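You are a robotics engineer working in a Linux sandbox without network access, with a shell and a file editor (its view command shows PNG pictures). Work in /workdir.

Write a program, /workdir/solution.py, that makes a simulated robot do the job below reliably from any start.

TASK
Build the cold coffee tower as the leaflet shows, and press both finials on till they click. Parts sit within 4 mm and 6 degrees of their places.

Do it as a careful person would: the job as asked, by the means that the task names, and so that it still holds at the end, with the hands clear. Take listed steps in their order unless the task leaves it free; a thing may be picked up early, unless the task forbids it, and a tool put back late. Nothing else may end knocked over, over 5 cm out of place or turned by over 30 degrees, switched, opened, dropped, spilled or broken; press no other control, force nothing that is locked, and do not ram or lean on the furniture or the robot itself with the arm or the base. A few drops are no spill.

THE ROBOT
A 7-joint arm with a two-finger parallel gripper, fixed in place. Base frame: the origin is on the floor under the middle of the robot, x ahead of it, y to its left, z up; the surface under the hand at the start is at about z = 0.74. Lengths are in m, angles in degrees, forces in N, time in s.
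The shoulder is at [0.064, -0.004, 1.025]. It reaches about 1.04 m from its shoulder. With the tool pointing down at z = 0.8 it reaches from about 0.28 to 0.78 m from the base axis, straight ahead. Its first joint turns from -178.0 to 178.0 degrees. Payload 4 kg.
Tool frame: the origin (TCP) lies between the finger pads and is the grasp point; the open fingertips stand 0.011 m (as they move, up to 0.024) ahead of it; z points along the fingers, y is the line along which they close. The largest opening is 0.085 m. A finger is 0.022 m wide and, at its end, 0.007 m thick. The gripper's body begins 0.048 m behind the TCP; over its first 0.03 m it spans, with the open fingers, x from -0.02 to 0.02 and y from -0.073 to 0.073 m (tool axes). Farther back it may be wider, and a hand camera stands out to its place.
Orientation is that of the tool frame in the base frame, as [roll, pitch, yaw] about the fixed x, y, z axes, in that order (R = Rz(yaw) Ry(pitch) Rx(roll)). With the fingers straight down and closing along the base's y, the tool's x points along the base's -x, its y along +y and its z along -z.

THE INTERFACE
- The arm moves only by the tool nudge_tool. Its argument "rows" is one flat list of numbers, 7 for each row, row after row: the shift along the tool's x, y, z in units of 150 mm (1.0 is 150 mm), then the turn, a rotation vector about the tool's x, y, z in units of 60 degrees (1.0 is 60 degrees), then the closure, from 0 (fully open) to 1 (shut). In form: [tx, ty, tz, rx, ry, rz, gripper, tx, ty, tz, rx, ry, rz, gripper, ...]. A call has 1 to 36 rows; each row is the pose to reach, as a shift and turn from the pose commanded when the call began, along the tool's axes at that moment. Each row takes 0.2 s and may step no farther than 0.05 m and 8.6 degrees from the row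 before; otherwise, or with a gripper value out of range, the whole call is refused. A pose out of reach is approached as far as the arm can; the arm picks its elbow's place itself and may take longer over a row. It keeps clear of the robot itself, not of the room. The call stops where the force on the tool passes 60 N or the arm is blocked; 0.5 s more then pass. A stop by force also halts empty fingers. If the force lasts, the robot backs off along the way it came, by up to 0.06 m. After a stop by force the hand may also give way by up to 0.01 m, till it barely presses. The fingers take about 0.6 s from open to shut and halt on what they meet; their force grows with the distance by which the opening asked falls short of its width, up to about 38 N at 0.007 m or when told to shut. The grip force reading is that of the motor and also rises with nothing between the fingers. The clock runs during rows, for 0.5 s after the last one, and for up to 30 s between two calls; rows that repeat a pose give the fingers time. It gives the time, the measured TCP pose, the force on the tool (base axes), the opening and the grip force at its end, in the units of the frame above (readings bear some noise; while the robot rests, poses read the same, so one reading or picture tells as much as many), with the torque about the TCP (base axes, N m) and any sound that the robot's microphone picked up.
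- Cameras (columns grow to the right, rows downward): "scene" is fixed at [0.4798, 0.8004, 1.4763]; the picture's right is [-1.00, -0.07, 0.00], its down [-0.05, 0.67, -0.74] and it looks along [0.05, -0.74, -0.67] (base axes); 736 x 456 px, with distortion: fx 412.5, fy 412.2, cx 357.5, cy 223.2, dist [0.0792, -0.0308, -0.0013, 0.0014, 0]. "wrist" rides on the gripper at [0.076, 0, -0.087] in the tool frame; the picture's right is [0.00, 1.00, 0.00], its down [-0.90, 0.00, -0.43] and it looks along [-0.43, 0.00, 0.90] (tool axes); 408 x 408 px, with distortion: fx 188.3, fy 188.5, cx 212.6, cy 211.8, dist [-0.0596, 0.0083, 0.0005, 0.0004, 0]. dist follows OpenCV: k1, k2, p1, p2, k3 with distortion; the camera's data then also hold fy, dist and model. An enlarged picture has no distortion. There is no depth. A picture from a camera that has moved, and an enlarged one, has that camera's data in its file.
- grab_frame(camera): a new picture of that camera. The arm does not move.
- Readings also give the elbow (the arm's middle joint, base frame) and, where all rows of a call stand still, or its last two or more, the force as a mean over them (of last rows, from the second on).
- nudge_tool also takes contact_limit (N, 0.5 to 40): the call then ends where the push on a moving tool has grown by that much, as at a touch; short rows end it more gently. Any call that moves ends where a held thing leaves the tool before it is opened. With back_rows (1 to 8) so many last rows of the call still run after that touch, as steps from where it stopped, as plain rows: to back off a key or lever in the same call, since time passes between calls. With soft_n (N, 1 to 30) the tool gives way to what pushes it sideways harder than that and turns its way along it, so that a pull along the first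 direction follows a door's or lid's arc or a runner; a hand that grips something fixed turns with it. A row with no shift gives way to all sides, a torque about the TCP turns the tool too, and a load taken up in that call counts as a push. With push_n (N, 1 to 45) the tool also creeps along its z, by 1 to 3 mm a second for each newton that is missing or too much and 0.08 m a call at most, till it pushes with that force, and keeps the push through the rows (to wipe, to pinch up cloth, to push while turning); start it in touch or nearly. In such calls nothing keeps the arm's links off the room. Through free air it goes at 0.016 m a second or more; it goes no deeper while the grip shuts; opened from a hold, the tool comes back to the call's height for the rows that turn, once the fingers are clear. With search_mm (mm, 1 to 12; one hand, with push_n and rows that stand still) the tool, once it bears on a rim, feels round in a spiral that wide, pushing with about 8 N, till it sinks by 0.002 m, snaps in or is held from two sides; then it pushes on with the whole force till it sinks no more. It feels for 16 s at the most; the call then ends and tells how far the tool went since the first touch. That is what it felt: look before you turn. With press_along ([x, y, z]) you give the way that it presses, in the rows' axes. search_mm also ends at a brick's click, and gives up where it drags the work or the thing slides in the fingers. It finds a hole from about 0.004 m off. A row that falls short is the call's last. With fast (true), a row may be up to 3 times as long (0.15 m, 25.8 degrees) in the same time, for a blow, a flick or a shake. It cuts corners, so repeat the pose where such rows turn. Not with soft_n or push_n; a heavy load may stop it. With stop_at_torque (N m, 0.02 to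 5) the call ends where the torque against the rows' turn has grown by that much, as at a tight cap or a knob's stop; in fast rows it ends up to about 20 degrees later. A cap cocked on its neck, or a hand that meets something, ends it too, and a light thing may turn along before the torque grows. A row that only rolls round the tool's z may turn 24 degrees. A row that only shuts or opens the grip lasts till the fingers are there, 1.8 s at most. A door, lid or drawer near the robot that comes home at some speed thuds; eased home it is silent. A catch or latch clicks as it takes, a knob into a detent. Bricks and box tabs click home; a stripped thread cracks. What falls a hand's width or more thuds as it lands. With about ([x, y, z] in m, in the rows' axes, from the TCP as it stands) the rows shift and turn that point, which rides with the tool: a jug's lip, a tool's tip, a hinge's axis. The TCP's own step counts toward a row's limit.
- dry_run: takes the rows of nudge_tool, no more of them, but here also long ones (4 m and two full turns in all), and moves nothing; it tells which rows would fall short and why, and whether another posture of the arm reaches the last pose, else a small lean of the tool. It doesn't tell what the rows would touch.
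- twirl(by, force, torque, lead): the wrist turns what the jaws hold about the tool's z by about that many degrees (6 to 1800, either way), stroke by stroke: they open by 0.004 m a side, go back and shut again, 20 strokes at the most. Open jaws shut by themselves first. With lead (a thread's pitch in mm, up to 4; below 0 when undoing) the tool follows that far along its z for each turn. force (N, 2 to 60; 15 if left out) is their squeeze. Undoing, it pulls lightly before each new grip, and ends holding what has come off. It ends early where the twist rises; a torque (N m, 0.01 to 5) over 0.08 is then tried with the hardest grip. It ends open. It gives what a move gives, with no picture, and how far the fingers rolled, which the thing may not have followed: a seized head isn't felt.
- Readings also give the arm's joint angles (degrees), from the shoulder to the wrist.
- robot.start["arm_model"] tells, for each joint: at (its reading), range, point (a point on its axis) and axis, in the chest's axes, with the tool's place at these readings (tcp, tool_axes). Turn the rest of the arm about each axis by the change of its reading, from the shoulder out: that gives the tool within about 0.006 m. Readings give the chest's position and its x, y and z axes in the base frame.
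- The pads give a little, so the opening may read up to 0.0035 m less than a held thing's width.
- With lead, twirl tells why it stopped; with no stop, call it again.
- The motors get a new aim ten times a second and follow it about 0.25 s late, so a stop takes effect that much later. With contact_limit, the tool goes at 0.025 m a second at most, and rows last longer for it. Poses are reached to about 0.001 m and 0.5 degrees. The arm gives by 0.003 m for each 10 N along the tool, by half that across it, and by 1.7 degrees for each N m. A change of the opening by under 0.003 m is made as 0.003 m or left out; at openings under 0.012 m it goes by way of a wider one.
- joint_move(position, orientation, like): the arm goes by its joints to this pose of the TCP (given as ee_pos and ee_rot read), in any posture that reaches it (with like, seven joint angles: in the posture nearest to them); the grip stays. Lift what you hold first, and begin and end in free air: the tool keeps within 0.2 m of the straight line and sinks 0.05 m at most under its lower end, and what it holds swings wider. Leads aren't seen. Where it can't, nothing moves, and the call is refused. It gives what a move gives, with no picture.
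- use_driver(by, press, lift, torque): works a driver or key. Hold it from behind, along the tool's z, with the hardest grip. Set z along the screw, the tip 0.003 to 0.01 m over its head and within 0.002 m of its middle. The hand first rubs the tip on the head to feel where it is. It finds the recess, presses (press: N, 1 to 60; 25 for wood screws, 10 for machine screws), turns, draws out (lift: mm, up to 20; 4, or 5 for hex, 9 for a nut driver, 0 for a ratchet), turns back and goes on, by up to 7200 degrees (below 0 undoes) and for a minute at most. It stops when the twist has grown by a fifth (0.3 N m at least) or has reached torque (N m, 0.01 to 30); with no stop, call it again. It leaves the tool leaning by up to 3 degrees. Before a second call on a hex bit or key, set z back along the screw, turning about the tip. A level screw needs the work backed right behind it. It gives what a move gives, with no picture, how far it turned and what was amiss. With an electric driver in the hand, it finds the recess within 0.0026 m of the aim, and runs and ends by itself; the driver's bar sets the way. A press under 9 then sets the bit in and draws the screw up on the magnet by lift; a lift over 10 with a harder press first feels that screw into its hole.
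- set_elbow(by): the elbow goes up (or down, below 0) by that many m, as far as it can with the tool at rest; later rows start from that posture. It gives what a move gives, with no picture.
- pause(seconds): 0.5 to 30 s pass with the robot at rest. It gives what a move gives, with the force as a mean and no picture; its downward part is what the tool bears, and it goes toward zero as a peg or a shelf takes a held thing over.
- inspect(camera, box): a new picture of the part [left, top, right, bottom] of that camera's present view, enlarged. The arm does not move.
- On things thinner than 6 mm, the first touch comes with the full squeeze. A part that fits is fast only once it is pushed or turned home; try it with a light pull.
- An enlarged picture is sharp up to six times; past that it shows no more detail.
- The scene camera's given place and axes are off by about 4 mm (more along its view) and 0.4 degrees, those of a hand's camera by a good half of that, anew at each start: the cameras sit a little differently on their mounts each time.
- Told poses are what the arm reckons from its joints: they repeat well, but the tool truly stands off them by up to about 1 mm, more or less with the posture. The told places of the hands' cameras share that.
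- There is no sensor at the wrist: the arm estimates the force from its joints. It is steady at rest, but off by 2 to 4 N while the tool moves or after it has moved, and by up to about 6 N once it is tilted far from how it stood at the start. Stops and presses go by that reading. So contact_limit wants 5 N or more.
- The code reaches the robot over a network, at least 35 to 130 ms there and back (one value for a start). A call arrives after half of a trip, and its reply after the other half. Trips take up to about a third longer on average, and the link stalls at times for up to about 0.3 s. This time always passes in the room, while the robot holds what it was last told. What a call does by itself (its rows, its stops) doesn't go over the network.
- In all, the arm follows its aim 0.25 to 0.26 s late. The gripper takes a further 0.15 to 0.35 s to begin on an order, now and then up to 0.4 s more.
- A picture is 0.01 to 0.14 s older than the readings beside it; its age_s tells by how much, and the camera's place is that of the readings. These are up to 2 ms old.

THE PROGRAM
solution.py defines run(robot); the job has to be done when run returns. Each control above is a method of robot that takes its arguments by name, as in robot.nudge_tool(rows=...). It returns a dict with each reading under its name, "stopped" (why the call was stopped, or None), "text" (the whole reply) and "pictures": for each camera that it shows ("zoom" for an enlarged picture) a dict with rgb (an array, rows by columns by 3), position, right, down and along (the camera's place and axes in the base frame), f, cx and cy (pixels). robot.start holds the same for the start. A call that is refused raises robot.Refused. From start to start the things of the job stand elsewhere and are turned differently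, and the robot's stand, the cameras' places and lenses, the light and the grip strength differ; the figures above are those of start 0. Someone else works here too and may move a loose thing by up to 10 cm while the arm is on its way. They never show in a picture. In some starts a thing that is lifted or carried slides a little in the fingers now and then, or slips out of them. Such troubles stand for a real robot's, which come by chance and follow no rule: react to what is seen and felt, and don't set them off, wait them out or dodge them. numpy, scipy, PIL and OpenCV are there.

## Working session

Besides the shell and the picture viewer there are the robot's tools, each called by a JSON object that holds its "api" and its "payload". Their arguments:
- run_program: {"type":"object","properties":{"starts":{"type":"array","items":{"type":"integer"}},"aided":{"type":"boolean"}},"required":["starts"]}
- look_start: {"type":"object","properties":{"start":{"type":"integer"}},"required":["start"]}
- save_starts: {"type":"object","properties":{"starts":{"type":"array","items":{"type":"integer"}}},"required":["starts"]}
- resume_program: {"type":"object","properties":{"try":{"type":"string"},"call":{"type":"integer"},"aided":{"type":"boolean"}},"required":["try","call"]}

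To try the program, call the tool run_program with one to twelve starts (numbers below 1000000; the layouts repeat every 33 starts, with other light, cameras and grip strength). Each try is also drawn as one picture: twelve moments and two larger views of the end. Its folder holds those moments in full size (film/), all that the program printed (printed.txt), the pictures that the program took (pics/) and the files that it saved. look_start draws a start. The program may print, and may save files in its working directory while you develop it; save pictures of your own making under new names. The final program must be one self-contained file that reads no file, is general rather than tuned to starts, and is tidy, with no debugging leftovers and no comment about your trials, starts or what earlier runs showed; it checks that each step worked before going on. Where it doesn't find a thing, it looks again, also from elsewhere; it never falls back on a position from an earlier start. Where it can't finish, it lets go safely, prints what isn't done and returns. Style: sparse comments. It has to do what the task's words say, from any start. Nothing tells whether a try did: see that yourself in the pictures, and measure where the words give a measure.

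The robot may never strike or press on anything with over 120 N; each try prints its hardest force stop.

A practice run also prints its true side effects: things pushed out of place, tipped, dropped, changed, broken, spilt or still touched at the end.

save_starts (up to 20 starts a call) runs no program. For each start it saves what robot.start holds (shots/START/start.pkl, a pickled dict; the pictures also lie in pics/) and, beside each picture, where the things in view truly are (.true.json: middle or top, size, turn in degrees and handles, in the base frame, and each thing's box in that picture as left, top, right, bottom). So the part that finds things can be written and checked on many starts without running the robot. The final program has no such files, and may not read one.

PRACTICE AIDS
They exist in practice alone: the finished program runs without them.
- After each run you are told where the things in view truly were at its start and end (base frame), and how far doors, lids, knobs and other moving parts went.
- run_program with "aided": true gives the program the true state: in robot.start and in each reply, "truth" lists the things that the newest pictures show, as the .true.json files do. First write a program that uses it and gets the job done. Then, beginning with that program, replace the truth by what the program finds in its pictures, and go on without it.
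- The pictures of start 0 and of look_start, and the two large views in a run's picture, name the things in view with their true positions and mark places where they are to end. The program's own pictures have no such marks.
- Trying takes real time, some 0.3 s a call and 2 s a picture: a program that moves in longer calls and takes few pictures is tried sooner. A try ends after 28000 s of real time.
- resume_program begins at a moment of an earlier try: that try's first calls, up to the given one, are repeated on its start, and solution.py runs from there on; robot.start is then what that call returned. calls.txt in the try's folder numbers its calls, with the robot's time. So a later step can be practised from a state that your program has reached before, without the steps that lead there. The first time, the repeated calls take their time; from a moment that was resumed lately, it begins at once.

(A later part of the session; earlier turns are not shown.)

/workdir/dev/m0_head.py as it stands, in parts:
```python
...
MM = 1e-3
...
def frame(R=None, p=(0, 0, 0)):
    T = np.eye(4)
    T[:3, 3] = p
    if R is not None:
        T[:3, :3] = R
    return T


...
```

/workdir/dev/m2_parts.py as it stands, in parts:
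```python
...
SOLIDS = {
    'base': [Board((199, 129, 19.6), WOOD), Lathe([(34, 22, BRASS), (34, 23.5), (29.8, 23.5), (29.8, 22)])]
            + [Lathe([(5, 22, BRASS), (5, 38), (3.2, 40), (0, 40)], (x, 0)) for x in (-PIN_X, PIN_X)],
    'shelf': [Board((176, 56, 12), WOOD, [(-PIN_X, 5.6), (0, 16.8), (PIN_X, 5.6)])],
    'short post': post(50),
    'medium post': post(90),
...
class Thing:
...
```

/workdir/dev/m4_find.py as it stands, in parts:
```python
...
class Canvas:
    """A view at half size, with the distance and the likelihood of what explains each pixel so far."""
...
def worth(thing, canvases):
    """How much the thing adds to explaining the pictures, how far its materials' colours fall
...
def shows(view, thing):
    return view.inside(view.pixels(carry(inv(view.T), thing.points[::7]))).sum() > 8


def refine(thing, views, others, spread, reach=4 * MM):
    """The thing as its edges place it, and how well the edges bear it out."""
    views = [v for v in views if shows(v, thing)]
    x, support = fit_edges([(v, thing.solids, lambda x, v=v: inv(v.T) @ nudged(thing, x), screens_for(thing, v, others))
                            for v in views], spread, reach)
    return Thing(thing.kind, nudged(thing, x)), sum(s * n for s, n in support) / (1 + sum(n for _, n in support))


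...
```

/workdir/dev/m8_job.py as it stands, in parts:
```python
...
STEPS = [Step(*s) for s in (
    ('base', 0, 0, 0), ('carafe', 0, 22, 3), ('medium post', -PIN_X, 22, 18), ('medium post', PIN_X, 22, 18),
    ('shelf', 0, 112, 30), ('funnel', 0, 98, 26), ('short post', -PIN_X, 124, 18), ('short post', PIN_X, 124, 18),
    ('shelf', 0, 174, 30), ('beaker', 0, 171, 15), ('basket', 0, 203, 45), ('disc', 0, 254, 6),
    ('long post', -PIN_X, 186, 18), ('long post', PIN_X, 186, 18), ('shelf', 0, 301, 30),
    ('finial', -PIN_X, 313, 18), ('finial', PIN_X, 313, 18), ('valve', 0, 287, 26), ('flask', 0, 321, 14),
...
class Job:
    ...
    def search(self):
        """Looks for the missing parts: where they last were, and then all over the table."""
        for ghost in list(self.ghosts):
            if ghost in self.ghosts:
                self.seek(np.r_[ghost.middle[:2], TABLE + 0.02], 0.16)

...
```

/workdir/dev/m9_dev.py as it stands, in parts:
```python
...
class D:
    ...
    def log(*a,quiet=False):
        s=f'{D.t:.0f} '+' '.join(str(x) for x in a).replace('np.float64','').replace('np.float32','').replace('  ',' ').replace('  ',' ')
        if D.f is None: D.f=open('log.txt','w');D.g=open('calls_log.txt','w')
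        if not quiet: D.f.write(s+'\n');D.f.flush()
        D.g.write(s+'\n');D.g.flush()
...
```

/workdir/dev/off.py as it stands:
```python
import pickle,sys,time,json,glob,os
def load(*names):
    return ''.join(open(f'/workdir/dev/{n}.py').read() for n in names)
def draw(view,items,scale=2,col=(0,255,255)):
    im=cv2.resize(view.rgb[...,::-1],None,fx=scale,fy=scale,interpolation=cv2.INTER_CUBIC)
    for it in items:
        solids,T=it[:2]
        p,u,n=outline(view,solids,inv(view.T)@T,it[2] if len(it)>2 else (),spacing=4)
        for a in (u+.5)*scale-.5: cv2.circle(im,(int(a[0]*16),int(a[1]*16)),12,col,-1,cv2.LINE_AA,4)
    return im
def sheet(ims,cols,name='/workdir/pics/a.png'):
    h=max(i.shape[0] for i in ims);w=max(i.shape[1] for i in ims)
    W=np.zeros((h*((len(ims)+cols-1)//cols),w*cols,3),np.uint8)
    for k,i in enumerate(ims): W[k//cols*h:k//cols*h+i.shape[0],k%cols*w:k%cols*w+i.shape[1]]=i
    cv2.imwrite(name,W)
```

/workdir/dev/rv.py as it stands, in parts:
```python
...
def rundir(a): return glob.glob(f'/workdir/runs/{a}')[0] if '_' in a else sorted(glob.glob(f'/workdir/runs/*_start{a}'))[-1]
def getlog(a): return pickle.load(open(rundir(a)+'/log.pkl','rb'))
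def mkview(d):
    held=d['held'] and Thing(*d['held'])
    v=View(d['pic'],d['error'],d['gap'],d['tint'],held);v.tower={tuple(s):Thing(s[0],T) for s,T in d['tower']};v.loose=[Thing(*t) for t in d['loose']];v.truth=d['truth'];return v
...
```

```bash
cd /workdir; export OMP_NUM_THREADS=1 OPENBLAS_NUM_THREADS=1; grep -E "^(7[2-9][0-9]|80[0-9]) +view" runs/015_start8/calls_log.txt | tr '\n' ' '; N=$(grep -E "^7[2-9][0-9] +view" runs/015_start8/calls_log.txt | head -1 | awk '{print $3}'); python3 dev/rv.py 015_start8 $((N+1)) $((N+2)) $((N+3)) $((N+5)) $((N+6))p $((N+7))p $((N+8))p $((N+9))p
```

```text
723  view 89 727  view 90 745  view 91 761  view 92 767  view 93 772  view 94 792  view 95 796  view 96 804  view 97 
```

View /workdir/pics/a.png

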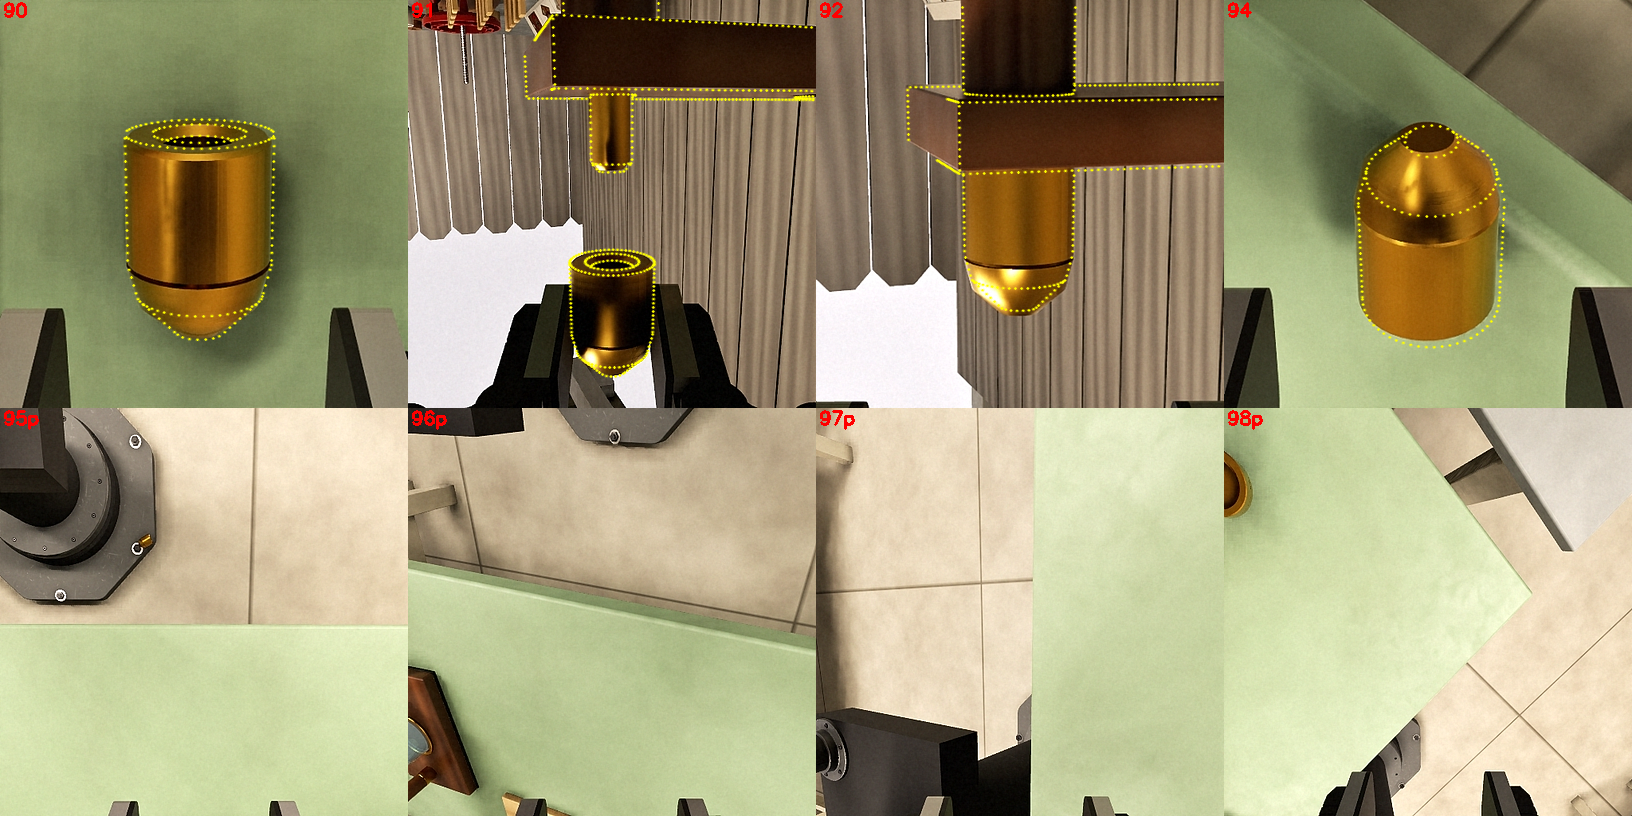

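```bash
cd /workdir; export OMP_NUM_THREADS=1 OPENBLAS_NUM_THREADS=1; f(){ awk -v a=$2 -v b=$3 '$1>=a && $1<=b' runs/015_start$1/log.txt | sed -e 's/-0\.0/0/g' -e 's/\. / /g' | cut -c1-170; }; f 2 160 179; f 8 55 68; f 1 560 564; cat > /tmp/s.py <<'E'
exec(open('/workdir/dev/rv.py').read())
S=[]
for n in (0,1,2,8):
    L=getlog(f'015_start{n}');S+=[(n,*s) for s in L['stats']]
for k in SOLIDS:
    a=np.array([s[3:] for s in S if s[2]==k and s[5]>80])
    print(k,len(a),'gain',np.percentile(a[:,0],[0,1,5,50]).round(1),'miss',np.percentile(a[:,1],[50,95,99,100]).round(1))
print([(s[0],s[1],s[2],round(s[3],1),round(s[4],1),int(s[5])) for s in S if s[5]>80 and s[3]<0.1 and s[4]>1.5 and s[2] not in('leaflet',)][:40])
E
python3 /tmp/s.py | sed 's/np.float64//g'; grep -h -E "relocate" runs/015_*/log.txt | awk '{for(i=1;i<=NF;i++) if($i ~ /^s0/) {k=$3; v=substr($i,2); if(!(k in m)||v<m[k]) m[k]=v; s[k]=s[k]" "v}} END{for(k in m) print k, m[k]}' | tr '\n' ';'
```

```text
160  tower (-0.2 -0.1 0.3 -0.1) ['(-0.2 -0.1 0 0.0 0.0 0)'] medi0.39/261 base0.51/139 cara0.48/105
160  verify s0.38 free s0.40 (0.3 0.1 0 0.1 -0.2 0) v24 true(1.1 -0.3 0.0) tilt 0/0
160 STEP 4 shelf real 323 cpu 24
160  take shelf c1.9 lean 0 [ 0 0 23.] q [ 42 41 -0 107 0 31 -27.]
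167  relocate shelf s0.65 [ 0.4 -0.5 -0 ] 0.0deg v25 true(0.7 -0.1 0.0) tilt 0/0
171  relocate shelf s0.21 [-0 0 -0.] 0.0deg v26 true(-46.3 40.9 0.0) tilt 0/0
179 TROUBLE the hand met something at the shelf
179  seek ['shelf'] [0.388 0.296 0.76 ] 0.16
61  relocate carafe s0.52 [ 0.7 -0.7 0 ] 0.0deg v13 true(-0.7 1.5 0) tilt 0/0
66  relocate carafe s0.09 [-0 -0 -0.] 0.0deg v14 true(-33.7 -65.5 0.0) tilt 0/0
68 TROUBLE the carafe is not where it was
68  seek ['carafe'] [ 0.446 -0.295 0.76 ] 0.16
561  relocate disc s0.08 [ 0 0.2 -0 ] 0.0deg v70 true(-45.6 -45.9 0.0) tilt 0/0
564 TROUBLE the disc is not where it was
564  seek ['disc'] [ 0.633 -0.439 0.76 ] 0.16
base 80 gain [-0.  -0.   0.6  2.7] miss [1.2 3.3 4.  4.1]
shelf 143 gain [-3.5 -3.  -0.8  2.8] miss [0.7 3.4 4.1 4.1]
short post 56 gain [-3.  -2.1 -1.2  1.7] miss [0.8 3.3 3.9 3.9]
medium post 80 gain [-2.1 -1.5 -0.2  1.2] miss [0.8 2.7 3.5 4.2]
long post 54 gain [0.  0.2 0.9 1.9] miss [0.7 1.6 2.9 3.5]
carafe 56 gain [-2.8 -1.9 -1.   2.5] miss [0.8 3.1 3.8 4.1]
funnel 28 gain [-1.3 -1.3 -0.9  0.8] miss [1.2 3.3 3.4 3.4]
beaker 21 gain [-1.7 -1.6 -1.2  3.2] miss [0.5 3.9 3.9 3.9]
basket 18 gain [-0.4 -0.3 -0.1  1.5] miss [0.5 2.1 2.6 2.7]
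disc 12 gain [2.  2.  2.1 3.2] miss [0.2 0.5 0.5 0.5]
finial 33 gain [1.3 1.8 3.  3.7] miss [0.1 0.7 1.4 1.5]
valve 29 gain [-0.3  0.2  1.8  3.8] miss [0.1 1.9 3.5 4. ]
flask 29 gain [-1.1 -1.  -0.4  3.4] miss [0.4 3.9 3.9 3.9]
lid 34 gain [0.5 1.  2.3 3.1] miss [0.6 1.3 1.9 2.2]
rack 53 gain [-0.8 -0.4  0.   3.2] miss [0.4 2.7 3.8 3.9]
peg board 73 gain [-0.1 -0.1  0.2  3. ] miss [0.4 2.7 4.1 4.2]
leaflet 57 gain [-1.4 -1.3 -0.6  2.2] miss [0.5 3.9 4.  4. ]
[(0, 17, 'basket', (-0.1), (2.7), 98), (0, 29, 'flask', (-0.0), (3.9), 268), (0, 49, 'peg board', (-0.1), (4.1), 188), (0, 49, 'medium post', (-0.0), (4.2), 113), (0, 53, 'base', (-0.0), (4.0), 359), (0, 79, 'valve', (-0.3), (4.0), 119), (0, 87, 'peg board', (-0.1), (4.1), 347), (0, 87, 'shelf', (0.0), (4.0), 344), (0, 95, 'carafe', (0.0), (4.1), 409), (1, 29, 'shelf', (-0.1), (4.1), 317), (1, 29, 'peg board', (-0.0), (2.8), 406), (1, 29, 'rack', (-0.1), (2.0), 4350), (1, 29, 'beaker', (-1.2), (2.3), 188), (1, 33, 'shelf', (-0.1), (4.1), 181), (1, 59, 'long post', (0.0), (3.5), 119), (1, 62, 'medium post', (-0.8), (2.5), 305), (1, 62, 'shelf', (-0.5), (2.2), 777), (1, 65, 'medium post', (-2.1), (2.6), 457), (1, 65, 'shelf', (-1.7), (2.7), 876), (1, 65, 'short post', (-0.4), (3.9), 178), (1, 77, 'base', (0.1), (3.8), 245), (1, 81, 'shelf', (-1.2), (1.9), 483), (1, 81, 'short post', (-3.0), (3.4), 214), (1, 81, 'shelf', (-2.6), (3.5), 695), (1, 81, 'beaker', (-1.7), (3.9), 449), (1, 89, 'carafe', (-1.3), (2.8), 670), (1, 105, 'medium post', (-1.3), (2.9), 211), (1, 105, 'medium post', (-1.3), (1.5), 188), (1, 105, 'shelf', (-3.5), (3.8), 703), (1, 113, 'shelf', (-1.5), (1.9), 911), (1, 113, 'short post', (-1.4), (1.9), 446), (1, 113, 'shelf', (-3.2), (3.3), 152), (2, 37, 'shelf', (-0.4), (3.3), 285), (2, 45, 'carafe',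 (-2.8), (3.5), 264), (2, 49, 'short post', (-1.3), (3.9), 159), (2, 53, 'peg board', (-0.0), (4.2), 157), (2, 53, 'medium post', (0.0), (3.3), 192), (2, 53, 'shelf', (-0.8), (4.1), 164), (2, 57, 'base', (-0.0), (4.1), 396), (2, 61, 'short post', (-0.1), (3.3), 116)]
finial 0.24;funnel 0.22;basket 0.27;shelf 0.21;flask 0.21;lid 0.26;beaker 0.19;long 0.35;short 0.26;medium 0.35;disc 0.08;valve 0.36;carafe 0.09;
```

```bash
cd /workdir; export OMP_NUM_THREADS=1 OPENBLAS_NUM_THREADS=1
cat > dev/t_chk.py <<'E'
exec(open('/workdir/dev/rv.py').read())
import re
R={}
def ev(part,v,others,table):
    t,s=refine(part,[v],others,[1*MM,1*MM,1e-5,1e-4,1e-4,.01],2*MM);g,m,c=worth(t,[Canvas(v,table,others)]);return s,g/max(c,1),m,c
for run in sys.argv[1:]:
    L=getlog(run);txt=open(rundir(run)+'/log.txt').read().split('\n');table=L['table'];k=0
    for i,l in enumerate(txt):
        m=re.search(r'STEP (\d+)',l)
        if m: k=int(m[1])
        m=re.search(r'relocate (.*) s0.* v(\d+)',l)
        if m and 'relocate' in txt[i-1]:
            v=mkview(L['views'][int(m[2])]);tcp=v.tool[:3,3]+v.tool[:3,2]*.035
            part=min([t for t in v.loose if t.kind==m[1]],key=lambda t:np.linalg.norm(t.points-tcp,axis=1).min())
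            others=[t for t in [*v.tower.values(),*v.loose] if t is not part]
            r=ev(part,v,others,table)
            R.setdefault(('pre',m[1].split()[-1]),[]).append(r)
            if r[0]<.2 or r[2]>1.5: print(run,m[2],m[1],np.round(r,2))
        m=re.search(r'verify .* v(\d+)',l)
        if m:
            v=mkview(L['views'][int(m[1])]);part=v.tower[tuple(STEPS[k])];others=[t for t in [*v.tower.values(),*v.loose] if t is not part]
            r=ev(part,v,others,table);R.setdefault(('ver',part.kind.split()[-1]),[]).append(r)
            if r[0]<.2 or r[2]>1.5: print(run,m[1],'ver',part.kind,np.round(r,2))
            if k<19:
                s=STEPS[k+1];h=Thing(s.kind,v.tower[tuple(STEPS[0])].T@frame(p=[s.x*MM,0,s.z*MM]))
                if shows(v,h):
                    r=ev(h,v,others+[part],table)
                    if r[3]>1500: R.setdefault(('abs',h.kind.split()[-1]),[]).append(r)
for k in sorted(R):
    a=np.array(R[k]);print(k,len(a),'s',a[:,0].min().round(2),a[:,0].max().round(2),'g',a[:,1].min().round(1),a[:,1].max().round(1),'m',a[:,2].min().round(1),a[:,2].max().round(1))
E
python3 dev/t_chk.py 015_start0 015_start1 015_start2 015_start8
```

```text
015_start0 16 ver carafe [4.500e-01 2.070e+00 1.550e+00 7.495e+03]
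015_start0 36 ver short post [3.500e-01 1.250e+00 1.530e+00 3.833e+03]
015_start1 24 ver medium post [4.400e-01 1.840e+00 1.700e+00 3.747e+03]
015_start1 30 funnel [1.9000e-01 2.7300e+00 4.0000e-01 2.0525e+04]
015_start1 66 basket [3.000e-01 8.500e-01 2.280e+00 1.905e+04]
015_start1 68 ver basket [ 2.500e-01 -1.840e+00  1.840e+00  2.152e+03]
015_start1 70 disc [ 1.0000e-02 -3.0900e+00  3.3800e+00  1.6102e+04]
015_start2 26 shelf [ 1.3000e-01 -3.8600e+00  4.0400e+00  1.1794e+04]
015_start2 92 flask [2.0000e-01 2.9300e+00 3.2000e-01 1.7632e+04]
015_start2 94 ver flask [2.000e-01 2.170e+00 4.100e-01 9.603e+03]
015_start8 14 carafe [ 1.0000e-02 -3.6200e+00  3.6500e+00  1.4609e+04]
015_start8 20 ver carafe [4.100e-01 1.960e+00 1.630e+00 7.633e+03]
015_start8 24 ver medium post [5.600e-01 7.700e-01 1.660e+00 4.309e+03]
015_start8 62 beaker [1.8000e-01 3.2600e+00 4.8000e-01 1.8571e+04]
('abs', 'basket') 4 s 0.09 0.18 g -3.8 -3.2 m 3.8 4.0
('abs', 'beaker') 4 s 0.06 0.07 g -2.4 -2.0 m 2.3 3.0
('abs', 'disc') 4 s 0.01 0.2 g -3.5 -3.0 m 3.4 3.6
('abs', 'flask') 3 s 0.05 0.06 g -3.9 -3.4 m 3.8 4.1
('abs', 'funnel') 4 s 0.02 0.05 g -2.9 -2.0 m 3.0 3.7
('abs', 'lid') 3 s 0.01 0.1 g -3.4 -2.7 m 3.4 3.9
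('abs', 'post') 1 s 0.0 0.0 g -0.8 -0.8 m 1.7 1.7
('abs', 'shelf') 12 s 0.01 0.25 g -3.0 -1.1 m 1.5 3.2
('abs', 'valve') 2 s 0.06 0.11 g -2.1 -0.5 m 1.3 2.5
('pre', 'basket') 5 s 0.25 0.32 g 0.9 2.7 m 0.4 2.3
('pre', 'beaker') 4 s 0.18 0.27 g 2.7 3.6 m 0.2 0.5
('pre', 'carafe') 5 s 0.01 0.4 g -3.6 3.2 m 0.1 3.6
('pre', 'disc') 5 s 0.01 0.45 g -3.1 3.6 m 0.2 3.4
('pre', 'finial') 9 s 0.22 0.42 g 2.9 4.0 m 0.0 0.4
('pre', 'flask') 3 s 0.2 0.22 g 2.0 3.6 m 0.3 0.5
('pre', 'funnel') 5 s 0.19 0.34 g 2.1 2.7 m 0.2 0.4
('pre', 'lid') 3 s 0.23 0.35 g 3.1 3.6 m 0.3 0.6
('pre', 'post') 26 s 0.29 0.53 g 1.6 3.6 m 0.3 1.4
('pre', 'shelf') 13 s 0.13 0.58 g -3.9 3.9 m 0.2 4.0
('pre', 'valve') 3 s 0.35 0.43 g 3.7 3.9 m 0.2 0.2
('ver', 'basket') 4 s 0.25 0.32 g -1.8 3.2 m 0.5 1.8
('ver', 'beaker') 4 s 0.22 0.27 g 2.5 3.7 m 0.1 0.7
('ver', 'carafe') 4 s 0.41 0.45 g 2.0 2.9 m 0.9 1.6
('ver', 'disc') 4 s 0.29 0.47 g 2.4 3.6 m 0.3 0.4
('ver', 'finial') 7 s 0.24 0.43 g 1.4 2.6 m 0.2 0.9
('ver', 'flask') 3 s 0.2 0.3 g 1.6 2.7 m 0.4 1.3
('ver', 'funnel') 4 s 0.29 0.4 g 2.8 3.3 m 0.1 0.3
('ver', 'lid') 3 s 0.23 0.25 g 2.5 3.6 m 0.2 1.0
('ver', 'post') 24 s 0.34 0.64 g 0.1 2.0 m 0.4 1.7
('ver', 'shelf') 12 s 0.41 0.65 g 0.8 1.8 m 0.1 0.2
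('ver', 'valve') 3 s 0.36 0.4 g 3.2 3.9 m 0.1 0.4
```

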